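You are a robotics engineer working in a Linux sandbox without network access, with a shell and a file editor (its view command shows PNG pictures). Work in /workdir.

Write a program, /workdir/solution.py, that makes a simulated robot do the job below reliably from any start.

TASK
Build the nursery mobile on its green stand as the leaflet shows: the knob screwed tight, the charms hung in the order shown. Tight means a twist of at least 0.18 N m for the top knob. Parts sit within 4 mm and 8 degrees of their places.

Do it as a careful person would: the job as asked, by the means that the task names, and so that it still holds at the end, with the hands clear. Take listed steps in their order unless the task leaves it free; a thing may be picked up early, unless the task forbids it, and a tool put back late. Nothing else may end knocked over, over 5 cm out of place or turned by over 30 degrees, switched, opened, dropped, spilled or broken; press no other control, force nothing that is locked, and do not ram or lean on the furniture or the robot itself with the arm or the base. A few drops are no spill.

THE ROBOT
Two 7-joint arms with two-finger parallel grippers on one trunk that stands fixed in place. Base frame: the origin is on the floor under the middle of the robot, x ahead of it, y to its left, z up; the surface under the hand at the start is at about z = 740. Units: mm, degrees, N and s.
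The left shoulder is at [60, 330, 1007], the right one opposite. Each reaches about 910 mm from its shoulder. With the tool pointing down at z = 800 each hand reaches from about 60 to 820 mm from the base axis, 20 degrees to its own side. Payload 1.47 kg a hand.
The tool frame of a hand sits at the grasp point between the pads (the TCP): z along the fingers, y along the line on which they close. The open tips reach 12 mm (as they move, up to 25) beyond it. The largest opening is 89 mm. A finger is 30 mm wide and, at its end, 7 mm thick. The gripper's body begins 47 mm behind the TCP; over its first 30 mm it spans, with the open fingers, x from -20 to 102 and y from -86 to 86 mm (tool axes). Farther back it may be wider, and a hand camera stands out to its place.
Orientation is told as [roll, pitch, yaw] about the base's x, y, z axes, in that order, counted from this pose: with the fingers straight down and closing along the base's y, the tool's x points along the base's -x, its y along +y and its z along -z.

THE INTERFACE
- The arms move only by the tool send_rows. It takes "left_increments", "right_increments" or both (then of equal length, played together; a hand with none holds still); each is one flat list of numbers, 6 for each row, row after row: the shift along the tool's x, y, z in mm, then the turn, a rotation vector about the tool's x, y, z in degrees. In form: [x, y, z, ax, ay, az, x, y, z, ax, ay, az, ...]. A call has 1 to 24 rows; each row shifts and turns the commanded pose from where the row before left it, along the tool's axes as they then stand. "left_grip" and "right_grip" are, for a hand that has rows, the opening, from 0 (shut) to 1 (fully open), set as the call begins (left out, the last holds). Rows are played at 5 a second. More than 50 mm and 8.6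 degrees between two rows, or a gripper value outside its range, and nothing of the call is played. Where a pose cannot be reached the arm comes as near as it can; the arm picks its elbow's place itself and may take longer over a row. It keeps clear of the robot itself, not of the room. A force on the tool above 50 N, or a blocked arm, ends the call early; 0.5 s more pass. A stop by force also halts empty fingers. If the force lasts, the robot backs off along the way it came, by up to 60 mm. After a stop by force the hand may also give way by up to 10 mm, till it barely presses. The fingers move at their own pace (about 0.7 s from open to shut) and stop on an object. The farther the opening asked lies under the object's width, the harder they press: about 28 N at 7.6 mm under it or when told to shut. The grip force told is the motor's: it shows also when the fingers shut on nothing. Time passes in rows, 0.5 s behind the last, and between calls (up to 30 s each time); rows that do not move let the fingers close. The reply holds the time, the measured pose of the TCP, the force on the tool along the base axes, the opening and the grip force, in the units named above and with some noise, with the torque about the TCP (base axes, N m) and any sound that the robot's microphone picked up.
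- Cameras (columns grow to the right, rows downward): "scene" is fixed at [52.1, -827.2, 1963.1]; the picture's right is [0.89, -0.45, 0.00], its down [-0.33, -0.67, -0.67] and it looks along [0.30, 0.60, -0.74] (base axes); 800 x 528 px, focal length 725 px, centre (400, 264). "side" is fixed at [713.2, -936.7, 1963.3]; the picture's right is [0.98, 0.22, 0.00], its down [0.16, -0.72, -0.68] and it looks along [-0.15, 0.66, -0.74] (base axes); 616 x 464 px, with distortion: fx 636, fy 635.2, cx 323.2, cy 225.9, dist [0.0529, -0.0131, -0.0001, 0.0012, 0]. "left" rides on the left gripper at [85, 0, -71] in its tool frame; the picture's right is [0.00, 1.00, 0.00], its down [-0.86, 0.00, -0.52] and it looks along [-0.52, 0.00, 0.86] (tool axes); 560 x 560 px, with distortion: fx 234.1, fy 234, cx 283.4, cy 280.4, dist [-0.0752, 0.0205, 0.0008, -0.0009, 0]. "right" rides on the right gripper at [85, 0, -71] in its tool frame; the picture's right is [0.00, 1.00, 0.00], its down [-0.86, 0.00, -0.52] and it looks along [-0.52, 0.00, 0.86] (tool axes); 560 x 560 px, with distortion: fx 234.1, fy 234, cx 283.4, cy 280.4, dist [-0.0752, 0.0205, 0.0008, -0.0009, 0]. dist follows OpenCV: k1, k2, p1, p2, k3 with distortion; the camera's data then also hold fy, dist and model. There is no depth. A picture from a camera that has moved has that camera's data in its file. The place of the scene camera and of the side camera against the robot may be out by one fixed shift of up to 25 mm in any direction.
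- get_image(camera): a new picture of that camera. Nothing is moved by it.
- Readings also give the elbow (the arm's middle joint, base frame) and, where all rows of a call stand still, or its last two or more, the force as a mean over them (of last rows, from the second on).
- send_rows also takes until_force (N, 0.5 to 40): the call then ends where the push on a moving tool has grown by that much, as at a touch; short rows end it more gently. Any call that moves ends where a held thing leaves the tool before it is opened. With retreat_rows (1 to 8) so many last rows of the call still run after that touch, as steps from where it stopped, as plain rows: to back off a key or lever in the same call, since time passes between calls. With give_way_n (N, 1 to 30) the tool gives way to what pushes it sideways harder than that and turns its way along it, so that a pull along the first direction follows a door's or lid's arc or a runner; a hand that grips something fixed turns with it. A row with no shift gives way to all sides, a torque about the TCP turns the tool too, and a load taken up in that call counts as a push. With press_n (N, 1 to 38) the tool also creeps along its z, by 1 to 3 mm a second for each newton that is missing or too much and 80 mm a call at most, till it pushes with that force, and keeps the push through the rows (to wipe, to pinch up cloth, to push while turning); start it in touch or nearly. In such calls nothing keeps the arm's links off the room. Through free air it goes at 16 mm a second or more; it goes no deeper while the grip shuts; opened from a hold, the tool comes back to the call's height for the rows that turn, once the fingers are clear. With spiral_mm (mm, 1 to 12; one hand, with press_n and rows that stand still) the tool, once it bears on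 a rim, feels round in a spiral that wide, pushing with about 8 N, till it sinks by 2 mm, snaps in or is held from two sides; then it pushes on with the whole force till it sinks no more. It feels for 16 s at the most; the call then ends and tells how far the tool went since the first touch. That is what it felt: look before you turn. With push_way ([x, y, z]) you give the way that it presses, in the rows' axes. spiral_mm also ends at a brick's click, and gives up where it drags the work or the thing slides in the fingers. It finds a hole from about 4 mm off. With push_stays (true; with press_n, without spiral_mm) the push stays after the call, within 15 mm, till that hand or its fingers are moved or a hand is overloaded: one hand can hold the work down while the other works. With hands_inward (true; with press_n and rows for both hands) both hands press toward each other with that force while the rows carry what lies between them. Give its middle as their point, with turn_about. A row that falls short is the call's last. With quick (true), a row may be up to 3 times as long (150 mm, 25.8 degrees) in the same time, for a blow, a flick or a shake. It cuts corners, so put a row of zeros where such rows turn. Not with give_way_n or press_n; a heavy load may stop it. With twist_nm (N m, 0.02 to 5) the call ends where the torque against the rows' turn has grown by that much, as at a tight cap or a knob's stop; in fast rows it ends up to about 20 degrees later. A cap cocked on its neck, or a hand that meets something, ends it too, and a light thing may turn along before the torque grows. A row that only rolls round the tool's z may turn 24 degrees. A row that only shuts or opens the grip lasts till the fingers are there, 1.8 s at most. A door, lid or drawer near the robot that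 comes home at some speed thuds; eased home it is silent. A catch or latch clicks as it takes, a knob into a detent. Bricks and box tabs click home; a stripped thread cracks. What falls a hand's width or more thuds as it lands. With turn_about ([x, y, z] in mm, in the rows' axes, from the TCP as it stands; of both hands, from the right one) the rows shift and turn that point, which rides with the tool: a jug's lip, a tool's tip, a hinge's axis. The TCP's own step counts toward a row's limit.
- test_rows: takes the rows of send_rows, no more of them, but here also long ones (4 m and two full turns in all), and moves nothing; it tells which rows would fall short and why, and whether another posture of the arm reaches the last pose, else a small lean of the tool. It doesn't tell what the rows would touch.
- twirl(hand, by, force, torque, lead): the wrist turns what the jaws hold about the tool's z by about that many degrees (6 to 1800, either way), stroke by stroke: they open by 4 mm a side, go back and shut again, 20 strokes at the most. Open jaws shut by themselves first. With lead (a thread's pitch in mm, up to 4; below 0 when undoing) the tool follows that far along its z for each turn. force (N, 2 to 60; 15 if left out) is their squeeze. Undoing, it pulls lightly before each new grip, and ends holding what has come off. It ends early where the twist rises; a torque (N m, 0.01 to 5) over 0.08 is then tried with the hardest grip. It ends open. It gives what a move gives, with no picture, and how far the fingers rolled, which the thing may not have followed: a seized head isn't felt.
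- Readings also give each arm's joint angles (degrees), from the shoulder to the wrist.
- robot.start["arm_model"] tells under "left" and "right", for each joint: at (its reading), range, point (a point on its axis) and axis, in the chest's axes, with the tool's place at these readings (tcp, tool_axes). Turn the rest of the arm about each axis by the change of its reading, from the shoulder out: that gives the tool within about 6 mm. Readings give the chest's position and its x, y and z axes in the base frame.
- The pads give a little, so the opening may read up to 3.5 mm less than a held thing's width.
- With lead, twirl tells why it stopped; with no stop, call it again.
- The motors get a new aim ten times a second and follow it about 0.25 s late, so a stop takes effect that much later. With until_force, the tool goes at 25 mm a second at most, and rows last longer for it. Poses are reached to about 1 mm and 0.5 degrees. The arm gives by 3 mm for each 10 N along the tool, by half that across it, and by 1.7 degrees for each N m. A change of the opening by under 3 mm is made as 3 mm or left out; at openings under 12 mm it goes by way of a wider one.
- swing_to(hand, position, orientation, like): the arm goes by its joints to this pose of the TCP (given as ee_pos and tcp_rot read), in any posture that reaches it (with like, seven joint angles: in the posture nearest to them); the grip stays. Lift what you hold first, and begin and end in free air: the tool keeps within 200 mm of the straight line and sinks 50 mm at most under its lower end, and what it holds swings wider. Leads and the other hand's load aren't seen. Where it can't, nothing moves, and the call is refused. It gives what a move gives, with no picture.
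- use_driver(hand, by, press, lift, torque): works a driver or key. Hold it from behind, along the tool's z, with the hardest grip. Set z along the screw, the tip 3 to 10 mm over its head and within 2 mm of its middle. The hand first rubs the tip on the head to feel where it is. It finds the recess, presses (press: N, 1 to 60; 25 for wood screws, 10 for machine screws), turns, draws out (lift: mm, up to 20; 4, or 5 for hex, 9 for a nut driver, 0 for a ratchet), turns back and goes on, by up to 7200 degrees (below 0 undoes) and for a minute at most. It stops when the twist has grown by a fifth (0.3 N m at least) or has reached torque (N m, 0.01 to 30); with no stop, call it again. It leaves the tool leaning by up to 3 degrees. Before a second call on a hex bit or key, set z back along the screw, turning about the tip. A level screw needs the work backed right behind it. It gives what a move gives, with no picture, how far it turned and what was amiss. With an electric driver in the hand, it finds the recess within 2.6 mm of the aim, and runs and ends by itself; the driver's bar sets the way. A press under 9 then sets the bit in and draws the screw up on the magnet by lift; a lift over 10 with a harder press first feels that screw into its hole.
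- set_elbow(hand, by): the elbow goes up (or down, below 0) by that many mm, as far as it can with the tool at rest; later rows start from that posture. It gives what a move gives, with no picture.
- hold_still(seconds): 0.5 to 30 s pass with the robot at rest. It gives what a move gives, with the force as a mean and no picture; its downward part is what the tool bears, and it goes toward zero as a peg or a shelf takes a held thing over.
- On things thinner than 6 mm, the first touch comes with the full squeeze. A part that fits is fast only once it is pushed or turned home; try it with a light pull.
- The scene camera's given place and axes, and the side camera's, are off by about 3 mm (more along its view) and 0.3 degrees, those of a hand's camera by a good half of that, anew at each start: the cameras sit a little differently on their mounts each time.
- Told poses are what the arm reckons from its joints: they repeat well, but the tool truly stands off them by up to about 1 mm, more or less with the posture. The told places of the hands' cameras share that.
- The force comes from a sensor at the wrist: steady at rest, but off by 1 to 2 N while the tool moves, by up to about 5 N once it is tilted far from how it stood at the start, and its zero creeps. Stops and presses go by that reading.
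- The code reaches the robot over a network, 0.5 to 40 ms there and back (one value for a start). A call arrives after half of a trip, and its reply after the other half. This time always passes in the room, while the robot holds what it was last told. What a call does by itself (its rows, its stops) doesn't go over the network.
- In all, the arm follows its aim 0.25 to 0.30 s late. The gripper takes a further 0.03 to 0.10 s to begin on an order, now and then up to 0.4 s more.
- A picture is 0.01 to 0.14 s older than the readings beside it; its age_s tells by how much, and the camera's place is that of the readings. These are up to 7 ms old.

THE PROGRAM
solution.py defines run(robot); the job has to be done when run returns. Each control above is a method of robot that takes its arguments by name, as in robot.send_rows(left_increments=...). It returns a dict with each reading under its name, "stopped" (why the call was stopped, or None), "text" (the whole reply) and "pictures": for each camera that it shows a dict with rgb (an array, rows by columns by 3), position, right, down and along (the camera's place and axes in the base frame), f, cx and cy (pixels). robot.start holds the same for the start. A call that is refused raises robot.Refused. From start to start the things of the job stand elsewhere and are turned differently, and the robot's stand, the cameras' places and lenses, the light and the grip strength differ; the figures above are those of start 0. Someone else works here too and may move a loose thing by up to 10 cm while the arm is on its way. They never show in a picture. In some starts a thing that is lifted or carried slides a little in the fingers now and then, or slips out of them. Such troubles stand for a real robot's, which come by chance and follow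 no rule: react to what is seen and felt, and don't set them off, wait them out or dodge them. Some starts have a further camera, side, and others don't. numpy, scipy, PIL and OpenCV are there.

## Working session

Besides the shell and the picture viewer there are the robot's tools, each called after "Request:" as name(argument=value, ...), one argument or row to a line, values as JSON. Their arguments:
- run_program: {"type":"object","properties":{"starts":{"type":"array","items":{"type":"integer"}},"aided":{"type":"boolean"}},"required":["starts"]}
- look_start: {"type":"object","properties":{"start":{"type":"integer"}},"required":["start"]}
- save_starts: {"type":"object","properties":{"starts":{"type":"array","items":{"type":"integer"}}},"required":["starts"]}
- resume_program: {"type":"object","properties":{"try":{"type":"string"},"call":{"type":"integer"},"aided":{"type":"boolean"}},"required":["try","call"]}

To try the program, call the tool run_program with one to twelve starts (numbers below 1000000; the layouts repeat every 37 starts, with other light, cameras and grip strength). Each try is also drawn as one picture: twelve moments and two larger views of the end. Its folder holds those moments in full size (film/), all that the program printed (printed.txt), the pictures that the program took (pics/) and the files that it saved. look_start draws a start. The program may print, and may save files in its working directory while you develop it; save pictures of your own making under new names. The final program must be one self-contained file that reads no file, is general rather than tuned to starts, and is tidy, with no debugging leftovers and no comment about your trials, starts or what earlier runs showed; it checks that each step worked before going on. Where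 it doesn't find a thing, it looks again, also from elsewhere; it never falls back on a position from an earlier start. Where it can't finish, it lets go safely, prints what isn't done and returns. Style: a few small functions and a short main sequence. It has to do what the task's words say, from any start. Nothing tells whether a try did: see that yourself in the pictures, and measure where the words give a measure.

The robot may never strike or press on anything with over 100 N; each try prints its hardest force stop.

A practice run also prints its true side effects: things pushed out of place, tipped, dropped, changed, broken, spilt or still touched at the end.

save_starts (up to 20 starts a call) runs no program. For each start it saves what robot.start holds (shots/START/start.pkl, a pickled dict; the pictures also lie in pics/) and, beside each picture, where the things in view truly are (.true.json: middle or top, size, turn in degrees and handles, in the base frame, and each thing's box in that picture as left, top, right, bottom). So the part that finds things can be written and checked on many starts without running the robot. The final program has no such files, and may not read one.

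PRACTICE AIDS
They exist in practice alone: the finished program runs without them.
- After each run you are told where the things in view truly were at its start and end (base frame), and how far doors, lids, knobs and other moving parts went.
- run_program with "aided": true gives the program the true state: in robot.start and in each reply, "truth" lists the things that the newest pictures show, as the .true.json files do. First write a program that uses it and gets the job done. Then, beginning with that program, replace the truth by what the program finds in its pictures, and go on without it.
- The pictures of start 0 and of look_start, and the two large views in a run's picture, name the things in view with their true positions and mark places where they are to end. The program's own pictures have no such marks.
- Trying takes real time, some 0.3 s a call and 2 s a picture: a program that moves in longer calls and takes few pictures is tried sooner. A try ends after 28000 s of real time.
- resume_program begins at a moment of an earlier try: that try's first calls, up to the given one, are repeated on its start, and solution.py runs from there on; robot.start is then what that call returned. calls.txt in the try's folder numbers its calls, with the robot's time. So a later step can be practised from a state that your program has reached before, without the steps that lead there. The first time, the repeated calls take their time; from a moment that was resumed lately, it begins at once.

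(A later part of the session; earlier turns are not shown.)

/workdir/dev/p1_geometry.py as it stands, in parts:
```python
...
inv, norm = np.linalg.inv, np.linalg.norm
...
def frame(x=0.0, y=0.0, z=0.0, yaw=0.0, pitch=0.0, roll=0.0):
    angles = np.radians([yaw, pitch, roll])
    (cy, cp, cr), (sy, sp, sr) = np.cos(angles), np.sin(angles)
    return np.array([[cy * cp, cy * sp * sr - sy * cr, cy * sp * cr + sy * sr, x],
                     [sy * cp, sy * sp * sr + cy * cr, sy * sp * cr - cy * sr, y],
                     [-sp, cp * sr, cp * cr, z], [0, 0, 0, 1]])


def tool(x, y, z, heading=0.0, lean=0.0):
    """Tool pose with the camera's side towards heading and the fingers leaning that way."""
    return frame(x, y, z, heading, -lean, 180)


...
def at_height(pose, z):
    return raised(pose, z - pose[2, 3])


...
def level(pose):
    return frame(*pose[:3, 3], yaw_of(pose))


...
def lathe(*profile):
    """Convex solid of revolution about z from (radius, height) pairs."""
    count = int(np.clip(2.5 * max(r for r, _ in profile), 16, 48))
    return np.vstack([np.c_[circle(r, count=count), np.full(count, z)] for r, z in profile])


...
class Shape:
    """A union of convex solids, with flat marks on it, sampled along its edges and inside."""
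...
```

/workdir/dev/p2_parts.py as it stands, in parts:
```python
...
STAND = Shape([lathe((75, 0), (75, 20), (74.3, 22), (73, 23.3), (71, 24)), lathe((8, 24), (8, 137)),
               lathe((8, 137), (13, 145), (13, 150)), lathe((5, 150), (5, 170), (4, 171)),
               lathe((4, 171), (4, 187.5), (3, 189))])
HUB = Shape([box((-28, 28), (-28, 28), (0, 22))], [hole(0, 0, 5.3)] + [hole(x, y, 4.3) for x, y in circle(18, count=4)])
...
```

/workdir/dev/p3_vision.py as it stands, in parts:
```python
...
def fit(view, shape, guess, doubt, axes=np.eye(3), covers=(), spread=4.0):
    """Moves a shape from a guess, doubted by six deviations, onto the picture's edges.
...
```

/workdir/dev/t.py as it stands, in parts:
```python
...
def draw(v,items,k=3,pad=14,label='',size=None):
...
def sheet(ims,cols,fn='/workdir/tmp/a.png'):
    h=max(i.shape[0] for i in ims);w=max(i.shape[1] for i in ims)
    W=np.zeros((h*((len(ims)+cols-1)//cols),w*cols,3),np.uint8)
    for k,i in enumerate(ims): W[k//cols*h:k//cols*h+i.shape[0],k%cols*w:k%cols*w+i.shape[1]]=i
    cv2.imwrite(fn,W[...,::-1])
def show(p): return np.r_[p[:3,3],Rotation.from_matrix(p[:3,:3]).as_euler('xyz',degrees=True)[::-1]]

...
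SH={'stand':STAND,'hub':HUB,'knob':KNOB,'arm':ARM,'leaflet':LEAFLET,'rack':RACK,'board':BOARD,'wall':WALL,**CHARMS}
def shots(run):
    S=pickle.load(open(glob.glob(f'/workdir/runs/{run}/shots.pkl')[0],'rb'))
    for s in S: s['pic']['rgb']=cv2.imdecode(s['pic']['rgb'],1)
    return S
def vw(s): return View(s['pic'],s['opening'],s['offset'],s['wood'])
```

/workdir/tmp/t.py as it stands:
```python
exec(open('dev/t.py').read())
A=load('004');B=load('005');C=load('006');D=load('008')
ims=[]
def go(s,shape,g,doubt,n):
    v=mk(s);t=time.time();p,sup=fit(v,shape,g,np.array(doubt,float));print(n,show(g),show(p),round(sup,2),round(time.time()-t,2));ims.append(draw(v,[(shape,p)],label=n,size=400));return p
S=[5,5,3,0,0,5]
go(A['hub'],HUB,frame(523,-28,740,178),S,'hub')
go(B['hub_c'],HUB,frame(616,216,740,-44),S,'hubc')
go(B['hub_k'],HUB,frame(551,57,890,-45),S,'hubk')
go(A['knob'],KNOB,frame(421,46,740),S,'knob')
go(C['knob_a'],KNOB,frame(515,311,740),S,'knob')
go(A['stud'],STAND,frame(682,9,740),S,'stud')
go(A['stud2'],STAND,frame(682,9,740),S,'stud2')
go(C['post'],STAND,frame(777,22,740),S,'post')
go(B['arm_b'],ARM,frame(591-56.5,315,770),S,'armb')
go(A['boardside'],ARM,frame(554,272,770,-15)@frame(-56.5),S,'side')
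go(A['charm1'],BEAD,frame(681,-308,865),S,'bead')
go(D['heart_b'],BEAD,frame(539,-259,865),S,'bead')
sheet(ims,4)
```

```bash
cd /workdir; grep -hE "TROUBLE|EXC|SHORT|SOUND|cpu|Error|spiral" runs/013_start?/log.txt | cut -c1-220
```

```text
  86.8 c46     send_rows left {'press_n': 7, 'spiral_mm': 3, 'push_way': [-0.2537579445848056, 0.0016881998463384505, 0.9672662795432153]} [482.6   2.8 918.5] F [0.3, -0.3, 0.7] w 56.0 J [ 12   9  23 119  11  43 -54] sto
 171.0 c104 TROUBLE #22 ('the arm is not where it should be',) ['build', 'fit_arm', 'confirm', 'sight'] last match 0.23
 227.2 c132     SOUND ['heard: thud']
 233.6 c136 TROUBLE #31 ('the arm is not in the fingers',) ['build', 'fit_arm', 'seat', 'check_load'] last match 0.90
 274.7 c157 TROUBLE #38 ('the arm is not where it should be',) ['build', 'fit_arm', 'fetch', 'sight'] last match 0.52
 280.5 c160 cpu 40 s, 39 pictures, elbow y 468
 128.3 c65     send_rows right {'press_n': 7, 'spiral_mm': 3, 'push_way': [-0.2537579445848056, -0.0, 0.9672677527758768]} [617.6  16.2 918.5] F [-0.2, -0.6, 0.3] w 56.1 J [ 25  28  10  92 -12  46  22] stopped in row 5 (
 262.3 c147     send_rows left {'press_n': 7, 'spiral_mm': 3, 'push_way': [-0.3370952584230821, 0.006572650936196514, 0.9414476018389693]} [672.6  34.8 929.7] F [-4.4, -3.1, 7.2] w 12.0 J [ 19  36  15  78 -26  58  61]  t
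 710.7 c361 cpu 22 s, 64 pictures, elbow y 385
 206.4 c128 TROUBLE #26 ('the arm is not where it should be',) ['build', 'fit_arm', 'confirm', 'sight'] last match 0.37
 279.1 c172 TROUBLE #37 ('the arm is not where it should be',) ['build', 'fit_arm', 'confirm', 'sight'] last match 0.38
 729.1 c385 cpu 44 s, 76 pictures, elbow y 439
 115.6 c68     send_rows right {'press_n': 7, 'spiral_mm': 3, 'push_way': [-0.003490651415223732, -0.0, 0.9999939076577904]} [ 499.9 -159.7  916.4] F [0.1, -0.3, 0.9] w 56.0 J [  4   4  18 122  -1  55  23] stopped in row
 289.7 c175     send_rows left {'press_n': 7, 'spiral_mm': 3, 'push_way': [-0.0017453283658983088, -0.001745325707611866, 0.9999969538288952]} [501.4 -97.  926.2] F [-0.5, -6.7, 6.3] w 11.9 J [ 20  32  31  85 -16  66 142
 670.8 c351 cpu 24 s, 64 pictures, elbow y 439
 134.8 c71     send_rows right {'press_n': 7, 'spiral_mm': 3, 'push_way': [0.003490651415223732, -0.0, 0.9999939076577904]} [507.7  18.8 921.7] F [1.1, 0.0, 6.0] w 56.2 J [27 21 13 98 -5 62 29]  the right tool went since
 134.8 c71 TROUBLE #15 ('the hub does not go into its seat',) ['build', 'fit_hub', 'seat'] last match 0.93
 189.1 c100     send_rows right {'press_n': 7, 'spiral_mm': 3, 'push_way': [0.0017453283658983088, 0.001745325707611866, 0.9999969538288952]} [506.3  15.3 921.9] F [-1.2, -0.7, -0.6] w 56.2 J [20 21 21 99 -8 61 31] stopp
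 189.1 c100 TROUBLE #23 ('the hub does not go into its seat',) ['build', 'fit_hub', 'seat'] last match 0.92
 236.8 c129     send_rows right {'press_n': 7, 'spiral_mm': 3, 'push_way': [0.0069812602979615525, -0.0, 0.9999756307053947]} [506.2  15.5 921.6] F [-0.2, 0.0, 0.9] w 56.2 J [23 21 17 98 -7 61 31] stopped in row 5 (right
 236.8 c129 TROUBLE #31 ('the hub does not go into its seat',) ['build', 'fit_hub', 'seat'] last match 0.89
 246.7 c134 cpu 34 s, 32 pictures, elbow y 371
  97.0 c50     send_rows left {'press_n': 7, 'spiral_mm': 3, 'push_way': [-0.003490651415223732, 0.0034906301489807763, 0.9999878153526974]} [533.4 129.7 913.5] F [-6.6, 1.1, 9.4] w 56.0 J [ 12  11  12 112  -3  56 -41]  
 174.9 c109 TROUBLE #22 ('the arm is not where it should be',) ['build', 'fit_arm', 'confirm', 'sight'] last match 0.28
 690.7 c375 cpu 33 s, 66 pictures, elbow y 416
 162.3 c107 TROUBLE #22 ('the arm is not where it should be',) ['build', 'fit_arm', 'confirm', 'sight'] last match 0.49
 652.2 c354 cpu 31 s, 66 pictures, elbow y 476
  48.9 c24     SHORT left [703.5  98.7 991.3] [19 58  5 24 -5 97 -8] ['left hand out of reach, approached as far as the arm can: row 14 (row 14: the arm is stretched; short by 11.0 mm and 0.0 degrees)']
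  49.6 c25     SHORT left [703.4  98.6 991.3] [19 58  5 24 -5 97 -8] ['left hand out of reach, approached as far as the arm can: row 1 (row 1: the arm is stretched; short by 11.0 mm and 0.0 degrees)']
  50.4 c26     SHORT left [703.1  97.6 990.4] [19 59  5 24 -5 97 -8] ['left hand out of reach, approached as far as the arm can: row 1 (row 1: the arm is stretched; short by 11.0 mm and 0.0 degrees)']
  51.1 c27     SHORT left [703.1  97.7 990.5] [19 59  5 24 -5 97 -8] ['left hand out of reach, approached as far as the arm can: row 1 (row 1: the arm is stretched; short by 11.0 mm and 0.0 degrees)']
  51.9 c28     SHORT left [703.6  96.3 989. ] [19 59  5 23 -4 97 -8] ['left hand out of reach, approached as far as the arm can: row 1 (row 1: the arm is stretched; short by 11.0 mm and 0.0 degrees)']
  51.9 c28 TROUBLE #7 ('the left hand cannot reach its place',) ['fetch', 'look_at', 'travel', 'settle'] last match 0.39
  91.8 c46     SHORT left [ 588.6 -100.9  992.4] [ 36  60  17  21 -14  99  11] ['left hand out of reach, approached as far as the arm can: row 16 (row 16: the arm is stretched; short by 13.0 mm and 0.0 degrees)']
  92.5 c47     SHORT left [ 588.2 -101.7  991.8] [ 36  60  17  22 -14  99  11] ['left hand out of reach, approached as far as the arm can: row 1 (row 1: the arm is stretched; short by 13.0 mm and 0.0 degrees)']
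  93.2 c48     SHORT left [ 588.4 -101.6  990.9] [ 36  60  17  22 -14  99  11] ['left hand out of reach, approached as far as the arm can: row 1 (row 1: the arm is stretched; short by 12.0 mm and 0.0 degrees)']
  94.0 c49     SHORT left [ 588.5 -102.9  990.3] [ 36  60  16  22 -14  99  12] ['left hand out of reach, approached as far as the arm can: row 1 (row 1: the arm is stretched; short by 12.0 mm and 0.0 degrees)']
  94.8 c50     SHORT left [ 588.4 -102.8  990.2] [ 36  60  16  22 -14  98  12] ['left hand out of reach, approached as far as the arm can: row 1 (row 1: the arm is stretched; short by 11.0 mm and 0.0 degrees)']
  94.8 c50 TROUBLE #13 ('the left hand cannot reach its place',) ['fetch', 'look_at', 'travel', 'settle'] last match 0.34
 139.6 c68     SHORT left [ 586.5 -103.2  990.2] [ 37  62  16  18 -14 100  10] ['left hand out of reach, approached as far as the arm can: row 16 (row 16: the arm is stretched; short by 12.0 mm and 0.0 degrees)']
 140.5 c69     SHORT left [ 587.  -103.   989.3] [ 36  61  16  21 -14  99  11] ['left hand out of reach, approached as far as the arm can: row 1 (row 1: the arm is stretched; short by 11.0 mm and 0.0 degrees)']
 141.2 c70     SHORT left [ 587.2 -103.   989.7] [ 36  60  16  21 -14  99  11] ['left hand out of reach, approached as far as the arm can: row 1 (row 1: the arm is stretched; short by 11.0 mm and 0.0 degrees)']
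 142.0 c71     SHORT left [ 587.5 -104.1  989.4] [ 37  62  14  18 -13 100  10] ['left hand out of reach, approached as far as the arm can: row 1 (row 1: the arm is stretched; short by 11.0 mm and 0.0 degrees)']
 142.9 c72     SHORT left [ 587.8 -104.5  988.9] [ 37  59  14  24 -12  98  10] ['left hand out of reach, approached as far as the arm can: row 1 (row 1: the arm is stretched; short by 9.0 mm and 0.0 degrees)']
 142.9 c72 TROUBLE #19 ('the left hand cannot reach its place',) ['fetch', 'look_at', 'travel', 'settle'] last match 0.33
 150.6 c76 cpu 44 s, 20 pictures, elbow y 472
```

```bash
cd /workdir; for n in 0 1 3 4 5; do echo == $n; grep -E "calib|plan (hub|stand)|refit #[0-9]* stand|load.*hub" -A0 runs/013_start$n/log.txt | cut -c1-150; grep -E "load.*hub" -A4 runs/013_start$n/log.txt | grep -v load | sed -E "s/\{[^}]*\}//; s/J \[[^]]*\]//; s/stopped in row//" | cut -c1-210 | head -5; done
```

```text
== 0
  10.6 c6   calibrate left [ 1.6  0.9 -1.7] 0.87
  12.6 c8   calibrate right [ 3.8  1.6 -2.7] 0.86
--
  30.9 c22  plan hub [652.7  84.4 740.   60.8] left lean 15 twist -7 -> -43
--
  72.3 c36   refit #10 stand score 0.93 sup 0.93 [483.   -0.4 740.    9.1  -0.   -0. ] d [-0.9 -0.2  0.   0.  -0.  -0. ]
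  76.8 c40   load #11 hub w 56.0 sup 0.99 d [-0.   0.5  0.1 -0.1  0.1  0.1]
  83.2 c45     send_rows left  [482.8   1.4 939.6] F [0.2, -0.1, 0.5] w 56.0   12 (left hand): the force on the tool changed by as much as was asked; the 
  83.2 c45   lower 21.0
  86.8 c46     send_rows left  [482.6   2.8 918.5] F [0.3, -0.3, 0.7] w 56.0   5 (left hand): it sank and bears again, or is held from two sides; the comm the left tool went since the first touch: [-0.3, 0.7, -
  91.4 c51   refit #12 hub score 0.96 sup 0.96 [482.8  -0.1 890.1   8.9   0.2   0.4] d [-0.1  0.3  0.1 -0.2  0.2  0.4]
== 1
  10.7 c6   calibrate left [-0.9 -1.7  2.3] 0.84
  12.7 c8   calibrate right [ 2.1  0.5 -2.8] 0.88
--
  30.5 c22  plan stand [697.3  13.9 740.    1.5] left lean 15 twist -2 -> 0
  50.5 c25   refit #8 stand score 0.94 sup 0.94 [697.3  11.5 740.    1.5   0.   -0. ] d [-0.  -2.4 -0.   0.   0.  -0. ]
  54.6 c28   refit #9 stand score 0.94 sup 0.94 [697.4  11.4 740.    1.5   0.   -0. ] d [ 0.1 -0.1  0.   0.  -0.  -0. ]
--
  74.6 c44   refit #11 stand score 0.94 sup 0.94 [621.3  19.3 739.9   0.   -0.   -0.1] d [-0.2 -0.3 -0.1  0.  -0.  -0.1]
  74.6 c44  plan hub [484.5   7.5 740.   38.1] right lean 15 twist -0 -> -14
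--
 102.3 c58   refit #14 stand score 0.94 sup 0.94 [620.6  21.7 739.9  18.   -0.   -0. ] d [ 0.   2.6  0.   0.  -0.  -0. ]
 105.3 c61   load #15 hub w 56.1 sup 0.97 d [ 0.6  0.1  0.8 -0.1 -0.2  0. ]
 111.1 c64     send_rows right  [617.5  20.1 927.7] F [0.3, -1.6, -0.8] w 56.1   19 (right hand): the force on the tool changed by as much as was asked; the
 111.1 c64   lower 9.1
 128.3 c65     send_rows right  [617.6  16.2 918.5] F [-0.2, -0.6, 0.3] w 56.1   5 (right hand): it sank and bears again, or is held from two sides; the com the right tool went since the first touch: [-0.1, -4.
 132.7 c70   refit #16 hub score 0.91 sup 0.91 [621.1  17.1 891.7  18.4   0.3   0.3] d [-0.9 -4.5  1.7  0.4  0.3  0.3]
== 3
  10.5 c6   calibrate left [0.1 0.1 0.4] 0.88
  12.5 c8   calibrate right [-1.1  0.8  1.1] 0.88
--
  28.8 c22  plan stand [685.5  12.4 740.    0.2] right lean 15 twist 2 -> 9
  50.6 c25   refit #8 stand score 0.90 sup 0.90 [683.3  10.2 740.    0.2  -0.    0. ] d [-2.2 -2.2  0.  -0.  -0.   0. ]
  54.7 c29   refit #9 stand score 0.91 sup 0.91 [682.7  10.4 740.    0.2  -0.    0. ] d [-0.6  0.2  0.  -0.  -0.   0. ]
--
  80.9 c46   refit #11 stand score 0.95 sup 0.95 [ 501.  -158.3  740.1   -0.    -0.2    0.4] d [ 0.8  0.6  0.1 -0.  -0.2  0.4]
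  80.9 c46  plan hub [525.3 -26.3 740.   -1.8] right lean 0 twist -35 -> -22
--
 102.4 c59   refit #14 stand score 0.93 sup 0.93 [ 500.8 -159.1  740.1   -1.1   -0.    -0. ] d [-0.1 -0.7  0.  -0.  -0.  -0. ]
 105.4 c62   load #15 hub w 56.0 sup 0.98 d [ 0.2 -0.   0.7  0.2 -0.1  0.1]
 111.9 c67     send_rows right  [ 501. -159.  937.] F [-0.7, -0.2, -0.3] w 56.0   13 (right hand): the force on the tool changed by as much as was asked; the
 111.9 c67   lower 21.2
 115.6 c68     send_rows right  [ 499.9 -159.7  916.4] F [0.1, -0.3, 0.9] w 56.0   5 (right hand): it sank and bears again, or is held from two sides; the com the right tool went since the first touch: [-1.3, -
 120.9 c73   refit #16 hub score 0.90 sup 0.90 [ 500.1 -159.8  890.4   -1.1   -0.6   -0.1] d [-0.7 -0.8  0.2 -0.  -0.6 -0.1]
== 4
  10.5 c6   calibrate left [ 0.1 -0.4  0.5] 0.86
  12.6 c8   calibrate right [-0.1 -1.1 -2. ] 0.86
--
  29.9 c22  plan stand [ 770.5 -151.7  740.    -2.6] right lean 30 twist 13 -> -11
  49.5 c25   refit #8 stand score 0.93 sup 0.93 [ 770.8 -148.4  740.    -2.6    0.     0. ] d [ 0.2  3.3 -0.  -0.  -0.   0. ]
  53.6 c29   refit #9 stand score 0.94 sup 0.94 [ 770.5 -148.1  740.    -2.6   -0.     0. ] d [-0.3  0.2  0.  -0.  -0.   0. ]
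--
  82.6 c48   refit #11 stand score 0.95 sup 0.95 [509.3  19.8 740.6   0.    0.    0.1] d [-0.1 -0.8  0.6  0.   0.   0.1]
  82.6 c48  plan hub [598.5 -94.4 740.   30.4] right lean 0 twist 7 -> -25
--
 108.5 c65   refit #14 stand score 0.93 sup 0.93 [509.3  20.  740.6  12.4  -0.   -0. ] d [-0.   0.1 -0.   0.  -0.  -0. ]
 112.3 c68   load #15 hub w 56.2 sup 0.30 d [0. 0. 0. 0. 0. 0.]
--
 171.5 c91   refit #22 stand score 0.92 sup 0.92 [508.7  18.3 740.   12.1  -0.   -0. ] d [ 1.   0.6  0.   0.  -0.  -0. ]
 175.4 c94   load #23 hub w 56.2 sup 0.28 d [0. 0. 0. 0. 0. 0.]
--
 222.8 c119   refit #30 stand score 0.89 sup 0.89 [506.7  16.  740.   11.7  -0.   -0. ] d [ 1.2  1.1  0.  -0.  -0.  -0. ]
 227.3 c123   load #31 hub w 56.2 sup 0.28 d [0. 0. 0. 0. 0. 0.]
 117.7 c70     send_rows right  [508.9  20.  923.5] F [-0.4, 0.0, 0.7] w 56.2   21 (right hand): the force on the tool changed by as much as was asked; the
 117.7 c70   lower 7.2
 134.8 c71     send_rows right  [507.7  18.8 921.7] F [1.1, 0.0, 6.0] w 56.2   the right tool went since the first touch: [-1.3, -1.7, -1.6]
 134.8 c71 TROUBLE #15 ('the hub does not go into its seat',) ['build', 'fit_hub', 'seat'] last match 0.93
--
== 5
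  10.6 c6   calibrate left [-1.9 -0.5  0.4] 0.86
  12.5 c8   calibrate right [-0.2 -0.8 -1.1] 0.86
--
  28.1 c22  plan hub [415.2 281.5 740.   -2.1] left lean 0 twist 6 -> -43
--
  69.7 c41   refit #10 stand score 0.88 sup 0.88 [534.1 125.9 740.   23.8  -0.   -0. ] d [-1.   0.5 -0.   0.  -0.  -0. ]
  72.4 c44   load #11 hub w 56.0 sup 0.96 d [ 0.2  0.   0.1  0.2  0.  -0. ]
  78.7 c49     send_rows left  [533.8 127.2 935.9] F [-0.4, 0.2, 0.1] w 56.0   14 (left hand): the force on the tool changed by as much as was asked; the 
  78.7 c49   lower 20.3
  97.0 c50     send_rows left  [533.4 129.7 913.5] F [-6.6, 1.1, 9.4] w 56.0   the left tool went since the first touch: [-0.6, 2.6, -1.9]
 101.9 c55   refit #12 hub score 0.90 sup 0.90 [534.1 129.  890.   24.    0.   -0.3] d [ 1.3  2.8 -0.   0.2  0.  -0.3]
```

```bash
cd /workdir; sed -n '/c11[0-9]/,$p' runs/013_start0/log.txt | cut -c1-250 | head -30; grep -h "load" runs/013_start[0-6]/log.txt | awk '{print $5,$7,$9,$11,$12,$13,$14,$15,$16,$17}' | sort | tr '\n' ';'
```

```text
 191.3 c117     set_elbow left {'hand': 'left', 'by': 200} [ 619.6   69.4 1090.7] F [0.3, -0.2, 0.1] w 29.5 J [-64 -11  89 117 -31  21  54] 
 197.8 c121  stock stand [484  -1 740  -3] hub [484  -1 890  13] knob [655 258 740  -1] arm [455 452 770 -12] arm [ 468   -7  911 -167] arm [444 403 770 -12] arm [488 -20 912 -78] heart [ 661 -225  865  -31] moon [ 592 -337  865  -31] cloud [ 696 -16
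 197.8 c121  plan arm [444.5 402.7 770.  -11.7] left lean 0 twist -20 -> 46
 211.2 c124   refit #29 arm score 0.71 sup 0.71 [444.7 402.7 770.  -11.9   0.    0. ] d [ 0.2 -0.  -0.  -0.2  0.   0. ]
 218.7 c127   refit #30 arm score 0.89 sup 0.89 [443.6 402.8 770.  -11.6   0.    0. ] d [-1.1 -0.1 -0.   0.3  0.   0. ]
 227.2 c132     send_rows left {} [ 471.4  192.6 1000.9] F [0.4, -0.3, 0.5] w 0.0 J [-21 -10  37 120   6  68  16] stopped in row 7 (left hand): the held thing left the tool; the commanded pose is now the 
 227.2 c132     SOUND ['heard: thud']
 229.9 c134   refit #31 hub score 0.90 sup 0.90 [484.    0.1 890.   11.7  -2.7   1.7] d [ 0.   1.4 -0.1 -1.  -2.8 -0.8]
 233.6 c136 TROUBLE #31 ('the arm is not in the fingers',) ['build', 'fit_arm', 'seat', 'check_load'] last match 0.90
 259.6 c154  stock stand [484  -2 740   0] hub [484  -2 890   9] knob [655 258 740   2] arm [455 451 770 -12] arm [ 467   -6  911 -171] arm [400 172 770 -16] arm [486 -20 912 -82] heart [ 662 -225  865  -31] moon [ 593 -338  865  -31] cloud [ 697 -16
 259.6 c154  plan arm [399.8 171.7 770.  -15.8] left lean 0 twist 8 -> 43
 274.7 c157 TROUBLE #38 ('the arm is not where it should be',) ['build', 'fit_arm', 'fetch', 'sight'] last match 0.52
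 280.5 c160 END
 280.5 c160 cpu 40 s, 39 pictures, elbow y 468
('the is in fingers',) ['build', 'fit_arm', 'seat', 'check_load'] last match;arm 11.9 0.71 [-0.2 0.3 0.1 -0.1 0. 0.5] ;arm 11.9 0.73 [-0.5 0.2 -0.3 -0.4 -0. 0.2] ;arm 11.9 0.76 [ 0.2 -0. -0.3 -0.1 -0.2 -0.4];arm 11.9 0.84 [-0.1 0.1 -0.6 -0.2 -0.2 -0.2] ;arm 11.9 0.88 [-0.4 0.2 -0.4 -0.3 -0.2 0. ];arm 11.9 0.89 [ 0.1 0.1 0. -0.1 0. -0.1];arm 11.9 0.98 [ 0. 0.2 0.7 -0.2 4.8 -0.2];arm 11.9 1.00 [-0.1 0.3 0.1 -0.2 0. -0.3] ;arm 12.0 0.74 [ 0.7 0.2 0.3 0.2 -0. -0.4];arm 12.0 0.79 [ 0.3 0.1 0.3 -0.2 -0.1 -0.2];arm 12.0 0.83 [ 0.5 0.2 0.5 -0.3 -0. 0.;arm 12.0 0.86 [-0.3 -0. 1. -0.1 0.1 0. ];arm 12.0 0.87 [ 0.3 0.1 0.4 -0.3 -0.1 -0.3];arm 12.0 0.87 [-0.1 0.1 0.4 -0.2 -0.1 0.2] ;arm 12.0 0.95 [-0.2 0.1 0.1 -0.3 -0.4 -0.6] ;arm 12.0 0.99 [ 0.4 0.2 -0.1 -0.4 -0.4 -0.7];arm 12.1 0.83 [-0.2 -0.1 -0.1 0.1 -0.1 0.1] ;arm 12.1 0.85 [-0.1 -0.2 -0.8 0.1 -0.3 -0.3] ;arm 12.2 0.72 [ 0.4 -0.1 0.3 0.5 0. 0.1];arm 12.2 0.83 [ 0.9 0.1 0.4 -0. -0. 0.2];arm 12.2 0.84 [ 0.8 0. 0. 0.1 -0.2 0.3];arm 12.2 0.88 [ 0.5 -0. 0.4 0.2 0.1 -0.2];cloud 15.5 0.00 [ 0. 0. 0. -0. 0. 0.];cloud 15.6 0.88 [ 0.2 -0. -0. 0.3 -0.5 0.1];cloud 15.7 0.84 [-0.2 0. 0. -0. -0.5 -0.5] ;cloud 16.0 0.78 [ 1.3 0.1 0. 0.4 -0.2 -0.1];cloud 16.1 0.74 [-0.1 0.2 0.1 0.5 -0.5 0.5] ;heart 15.7 0.74 [0.6 0.2 0.2 0. 0.2 0.4] ;heart 15.9 0.80 [ 0.1 0.1 0.1 0.2 -0.1 0.5];heart 16.0 0.81 [ 0.2 0.1 0.1 0.2 -0.3 0.4];heart 16.1 0.78 [ 0. -0.2 0.1 -0. -0.4 0.4];heart 16.1 0.79 [ 0.1 0.2 0.1 -0.1 -0.1 0.8];hub 55.9 0.96 [-0.2 -0. 0.4 -0.5 0. 0.3] ;hub 56.0 0.96 [ 0.2 0. 0.1 0.2 0. -0.;hub 56.0 0.96 [ 0.3 0.1 0.6 -0.2 0.1 -0.1];hub 56.0 0.98 [ 0.2 -0. 0.7 0.2 -0.1 0.1];hub 56.0 0.99 [-0. 0.5 0.1 -0.1 0.1 0.1] ;hub 56.1 0.97 [ 0.6 0.1 0.8 -0.1 -0.2 0.;hub 56.2 0.28 [0. 0. 0. 0. 0. 0.]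 ;hub 56.2 0.28 [0. 0. 0. 0. 0. 0.] ;hub 56.2 0.30 [0. 0. 0. 0. 0. 0.] ;knob 27.5 0.85 [ 0.9 0.5 1.5 -0. 0.5 -0.;knob 27.6 0.90 [ 0.2 0.6 0.8 0. -0.1 0.5];knob 27.9 0.86 [ 0.6 1.2 1.6 -0. -0.1 0.1];knob 28.1 0.80 [-0.1 -0.1 0.7 0. -0.4 -0.3] ;knob 28.1 0.88 [ 0.7 0.1 1. -0. -0.2 0.1];moon 15.5 0.81 [ 0.6 0.1 -0. 0.2 -0.6 0.3];moon 15.7 0.58 [-0.4 0.1 -0. 3.4 -1. 0.6] ;moon 15.7 0.70 [ 0.1 -0.3 -0.1 0.1 -0.9 -0.8];moon 16.0 0.68 [ 1.1 -0.1 0.1 -0.2 -0. 0.6];moon 16.1 0.70 [-0.1 -0.1 0. -0.3 -0.3 1.3] ;stand 25.5 0.96 [-1.9 0.4 0.4 -0.1 0.1 -0. ];stand 25.6 0.94 [-0.6 0.3 0.8 -0. 0.2 0. ];stand 25.6 0.96 [ 0.5 0.3 0.5 0.1 0.2 -0.;stand 25.7 0.97 [ 0.7 -0.3 0.5 -0. 0. 0.2];star 15.6 0.81 [ 0.1 0.1 -0. 0.2 -0.3 0.5];star 15.9 0.86 [-0.2 -0. -0. 0.4 -0.5 0.4] ;star 16.0 0.82 [ 0.8 0.1 0. 0.2 -0.3 0.3];star 16.0 0.82 [-0. 0.2 -0. 0.3 -0.5 0.3] ;star 16.1 0.81 [-0.3 0.1 -0. -0.1 -0.7 -0.2] ;
```

```bash
cd /workdir; cat > tmp/m.py <<'EOF'
exec(open('/workdir/dev/t.py').read())
ims=[]
for run,k in (('013_start4',14),('013_start4',15),('013_start2',None)):
    S=shots(run)
    if k is None: k=[i for i,s in enumerate(S) if s['load']=='cloud'][-1]
    s=S[k]; v=vw(s); sh=SH[s['load']]
    ims.append(draw(v,[(sh,v.tool@s['held'])],size=400,label='guess',pad=40))
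S=shots('013_start0'); s=S[38]; v=vw(s)
ims.append(cv2.resize(s['pic']['rgb'],(400,400)))
sheet(ims,4)
S=shots('013_start4')
for k in (14,15):
    s=S[k]; v=vw(s); best=[]
    for x,z,a in product(range(-12,13,4),range(-12,13,4),range(-20,21,10)):
        p,sup=fit(v,HUB,v.tool@frame(x,0,z,0,a)@s['held'],[3,.4,3,1,4,1],v.tool[:3,:3],spread=5); best.append((sup,show(inv(v.tool@s['held'])@p)))
    print(sorted(best,key=lambda b:-b[0])[:2])
EOF
python3 tmp/m.py; grep -h "load.*cloud" runs/013_start*/log.txt | cut -c1-80
```

```text
[(np.float64(0.98989898989899), array([ 0.06,  0.01, -7.43,  0.06,  0.31,  0.07])), (np.float64(0.98989898989899), array([ 0.05,  0.  , -7.43,  0.06,  0.34,  0.07]))]
[(np.float64(0.9795918367346939), array([-0.04,  0.03, -7.48,  0.01,  0.51,  0.12])), (np.float64(0.9747474747474747), array([ 0.06,  0.02, -7.42,  0.04,  0.31,  0.1 ]))]
 649.1 c315   load #57 cloud w 15.5 sup 0.00 d [ 0.  0.  0. -0.  0.  0.]
 671.8 c341   load #69 cloud w 16.0 sup 0.78 d [ 1.3  0.1  0.   0.4 -0.2 -0.1]
 614.3 c305   load #57 cloud w 16.1 sup 0.74 d [-0.1  0.2  0.1  0.5 -0.5  0.5]
 630.2 c328   load #59 cloud w 15.7 sup 0.84 d [-0.2  0.   0.  -0.  -0.5 -0.5]
 600.8 c315   load #59 cloud w 15.6 sup 0.88 d [ 0.2 -0.  -0.   0.3 -0.5  0.1]
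```

View /workdir/tmp/a.png

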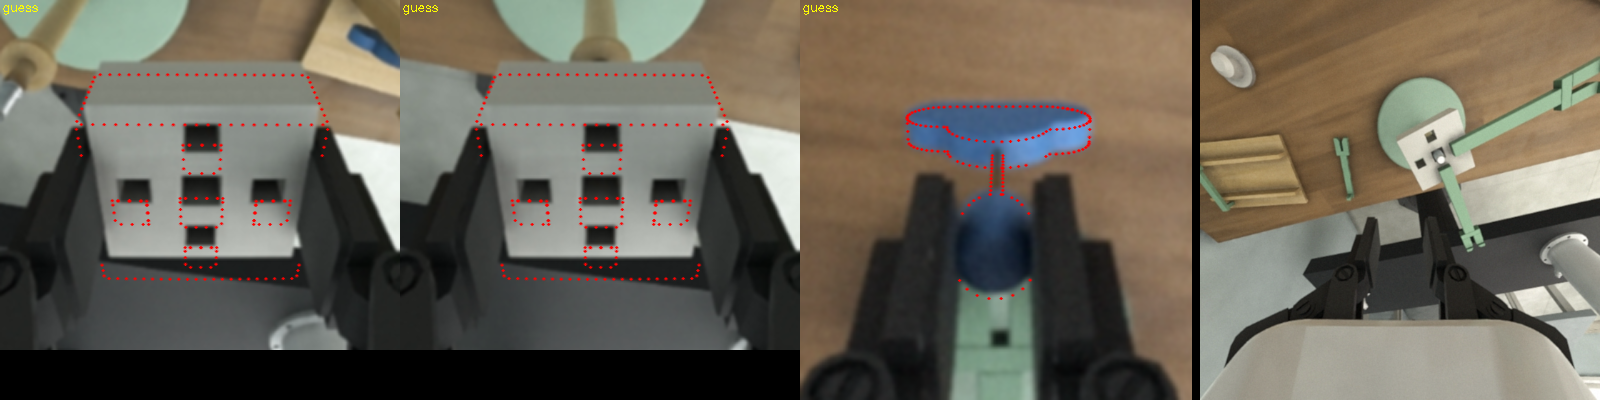

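```bash
cd /workdir; cat > tmp/m.py <<'EOF'
exec(open('/workdir/dev/t.py').read())
POST = Shape([lathe((8,120),(8,137)),*STAND.solids[2:]],spacing=1.5)
POST2 = Shape(STAND.solids[2:],spacing=1.5)
ims=[]
for n in (0,1,2,3,4,5,6):
    S=shots(f'013_start{n}')
    k=[i for i,s in enumerate(S) if s['load']=='hub'][0]
    for kk in (k,k+1):
        s=S[kk]; v=vw(s); v.near.append((HUB,v.tool@s['held']))
        st=at_height(level(s['things'][0][1]),740)
        p,sup=fit(v,STAND,st,[8,8,0,0,0,0],spread=5)
        q,sup2=fit(v,POST2,p,[2,2,0,0,0,0],spread=4)
        r,sup3=fit(v,POST2,p,[2,2,1,0,0,0],spread=4)
        print(n,kk,p[:2,3],'%.2f'%sup,(q-p)[:2,3],'%.2f'%sup2,(r-p)[:3,3],'%.2f'%sup3)
        if kk==k: ims.append(draw(v,[(POST2,q)],size=300))
sheet(ims,7)
EOF
python3 tmp/m.py
```

```text
0 10 [482.99  -0.36] 0.94 [0.03 0.41] 0.81 [ 0.07  0.43 -0.07] 0.81
0 11 [483.04  -0.54] 1.00 [0. 0.] 0.00 [0. 0. 0.] 0.00
1 14 [620.56  21.67] 0.93 [-0.42  0.37] 0.84 [-0.37  0.32  0.15] 0.83
1 15 [621.18  20.94] 1.00 [0. 0.] 0.00 [0. 0. 0.] 0.00
2 14 [440.61  20.55] 0.96 [-0.02  0.2 ] 0.83 [0.03 0.12 0.19] 0.85
2 15 [440.58  20.52] 1.00 [0. 0.] 0.00 [0. 0. 0.] 0.00
3 14 [ 500.83 -159.07] 0.91 [-0.65 -0.31] 0.90 [-0.29 -0.01  0.64] 0.91
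3 15 [ 501.12 -158.71] 0.94 [-1.15 -0.09] 0.83 [-1.11 -0.08  0.08] 0.83
4 14 [509.14  20.09] 0.92 [-0.21  0.04] 0.88 [ 0.11 -0.12  0.54] 0.85
4 15 [509.64  19.81] 0.91 [-0.81 -0.21] 0.67 [-0.75 -0.19 -0.14] 0.63
5 10 [534.07 125.93] 0.89 [-0.12  0.31] 0.67 [-0.32 -0.34  0.91] 0.67
5 11 [534.09 126.03] 0.97 [0.1  0.36] 0.71 [ 0.05  0.52 -0.41] 0.71
6 10 [477.7    8.56] 0.95 [ 0.27 -0.03] 0.84 [ 0.4  -0.16  0.27] 0.84
6 11 [478.4    7.96] 0.97 [0.03 0.13] 0.73 [ 0.03  0.16 -0.06] 0.73
```

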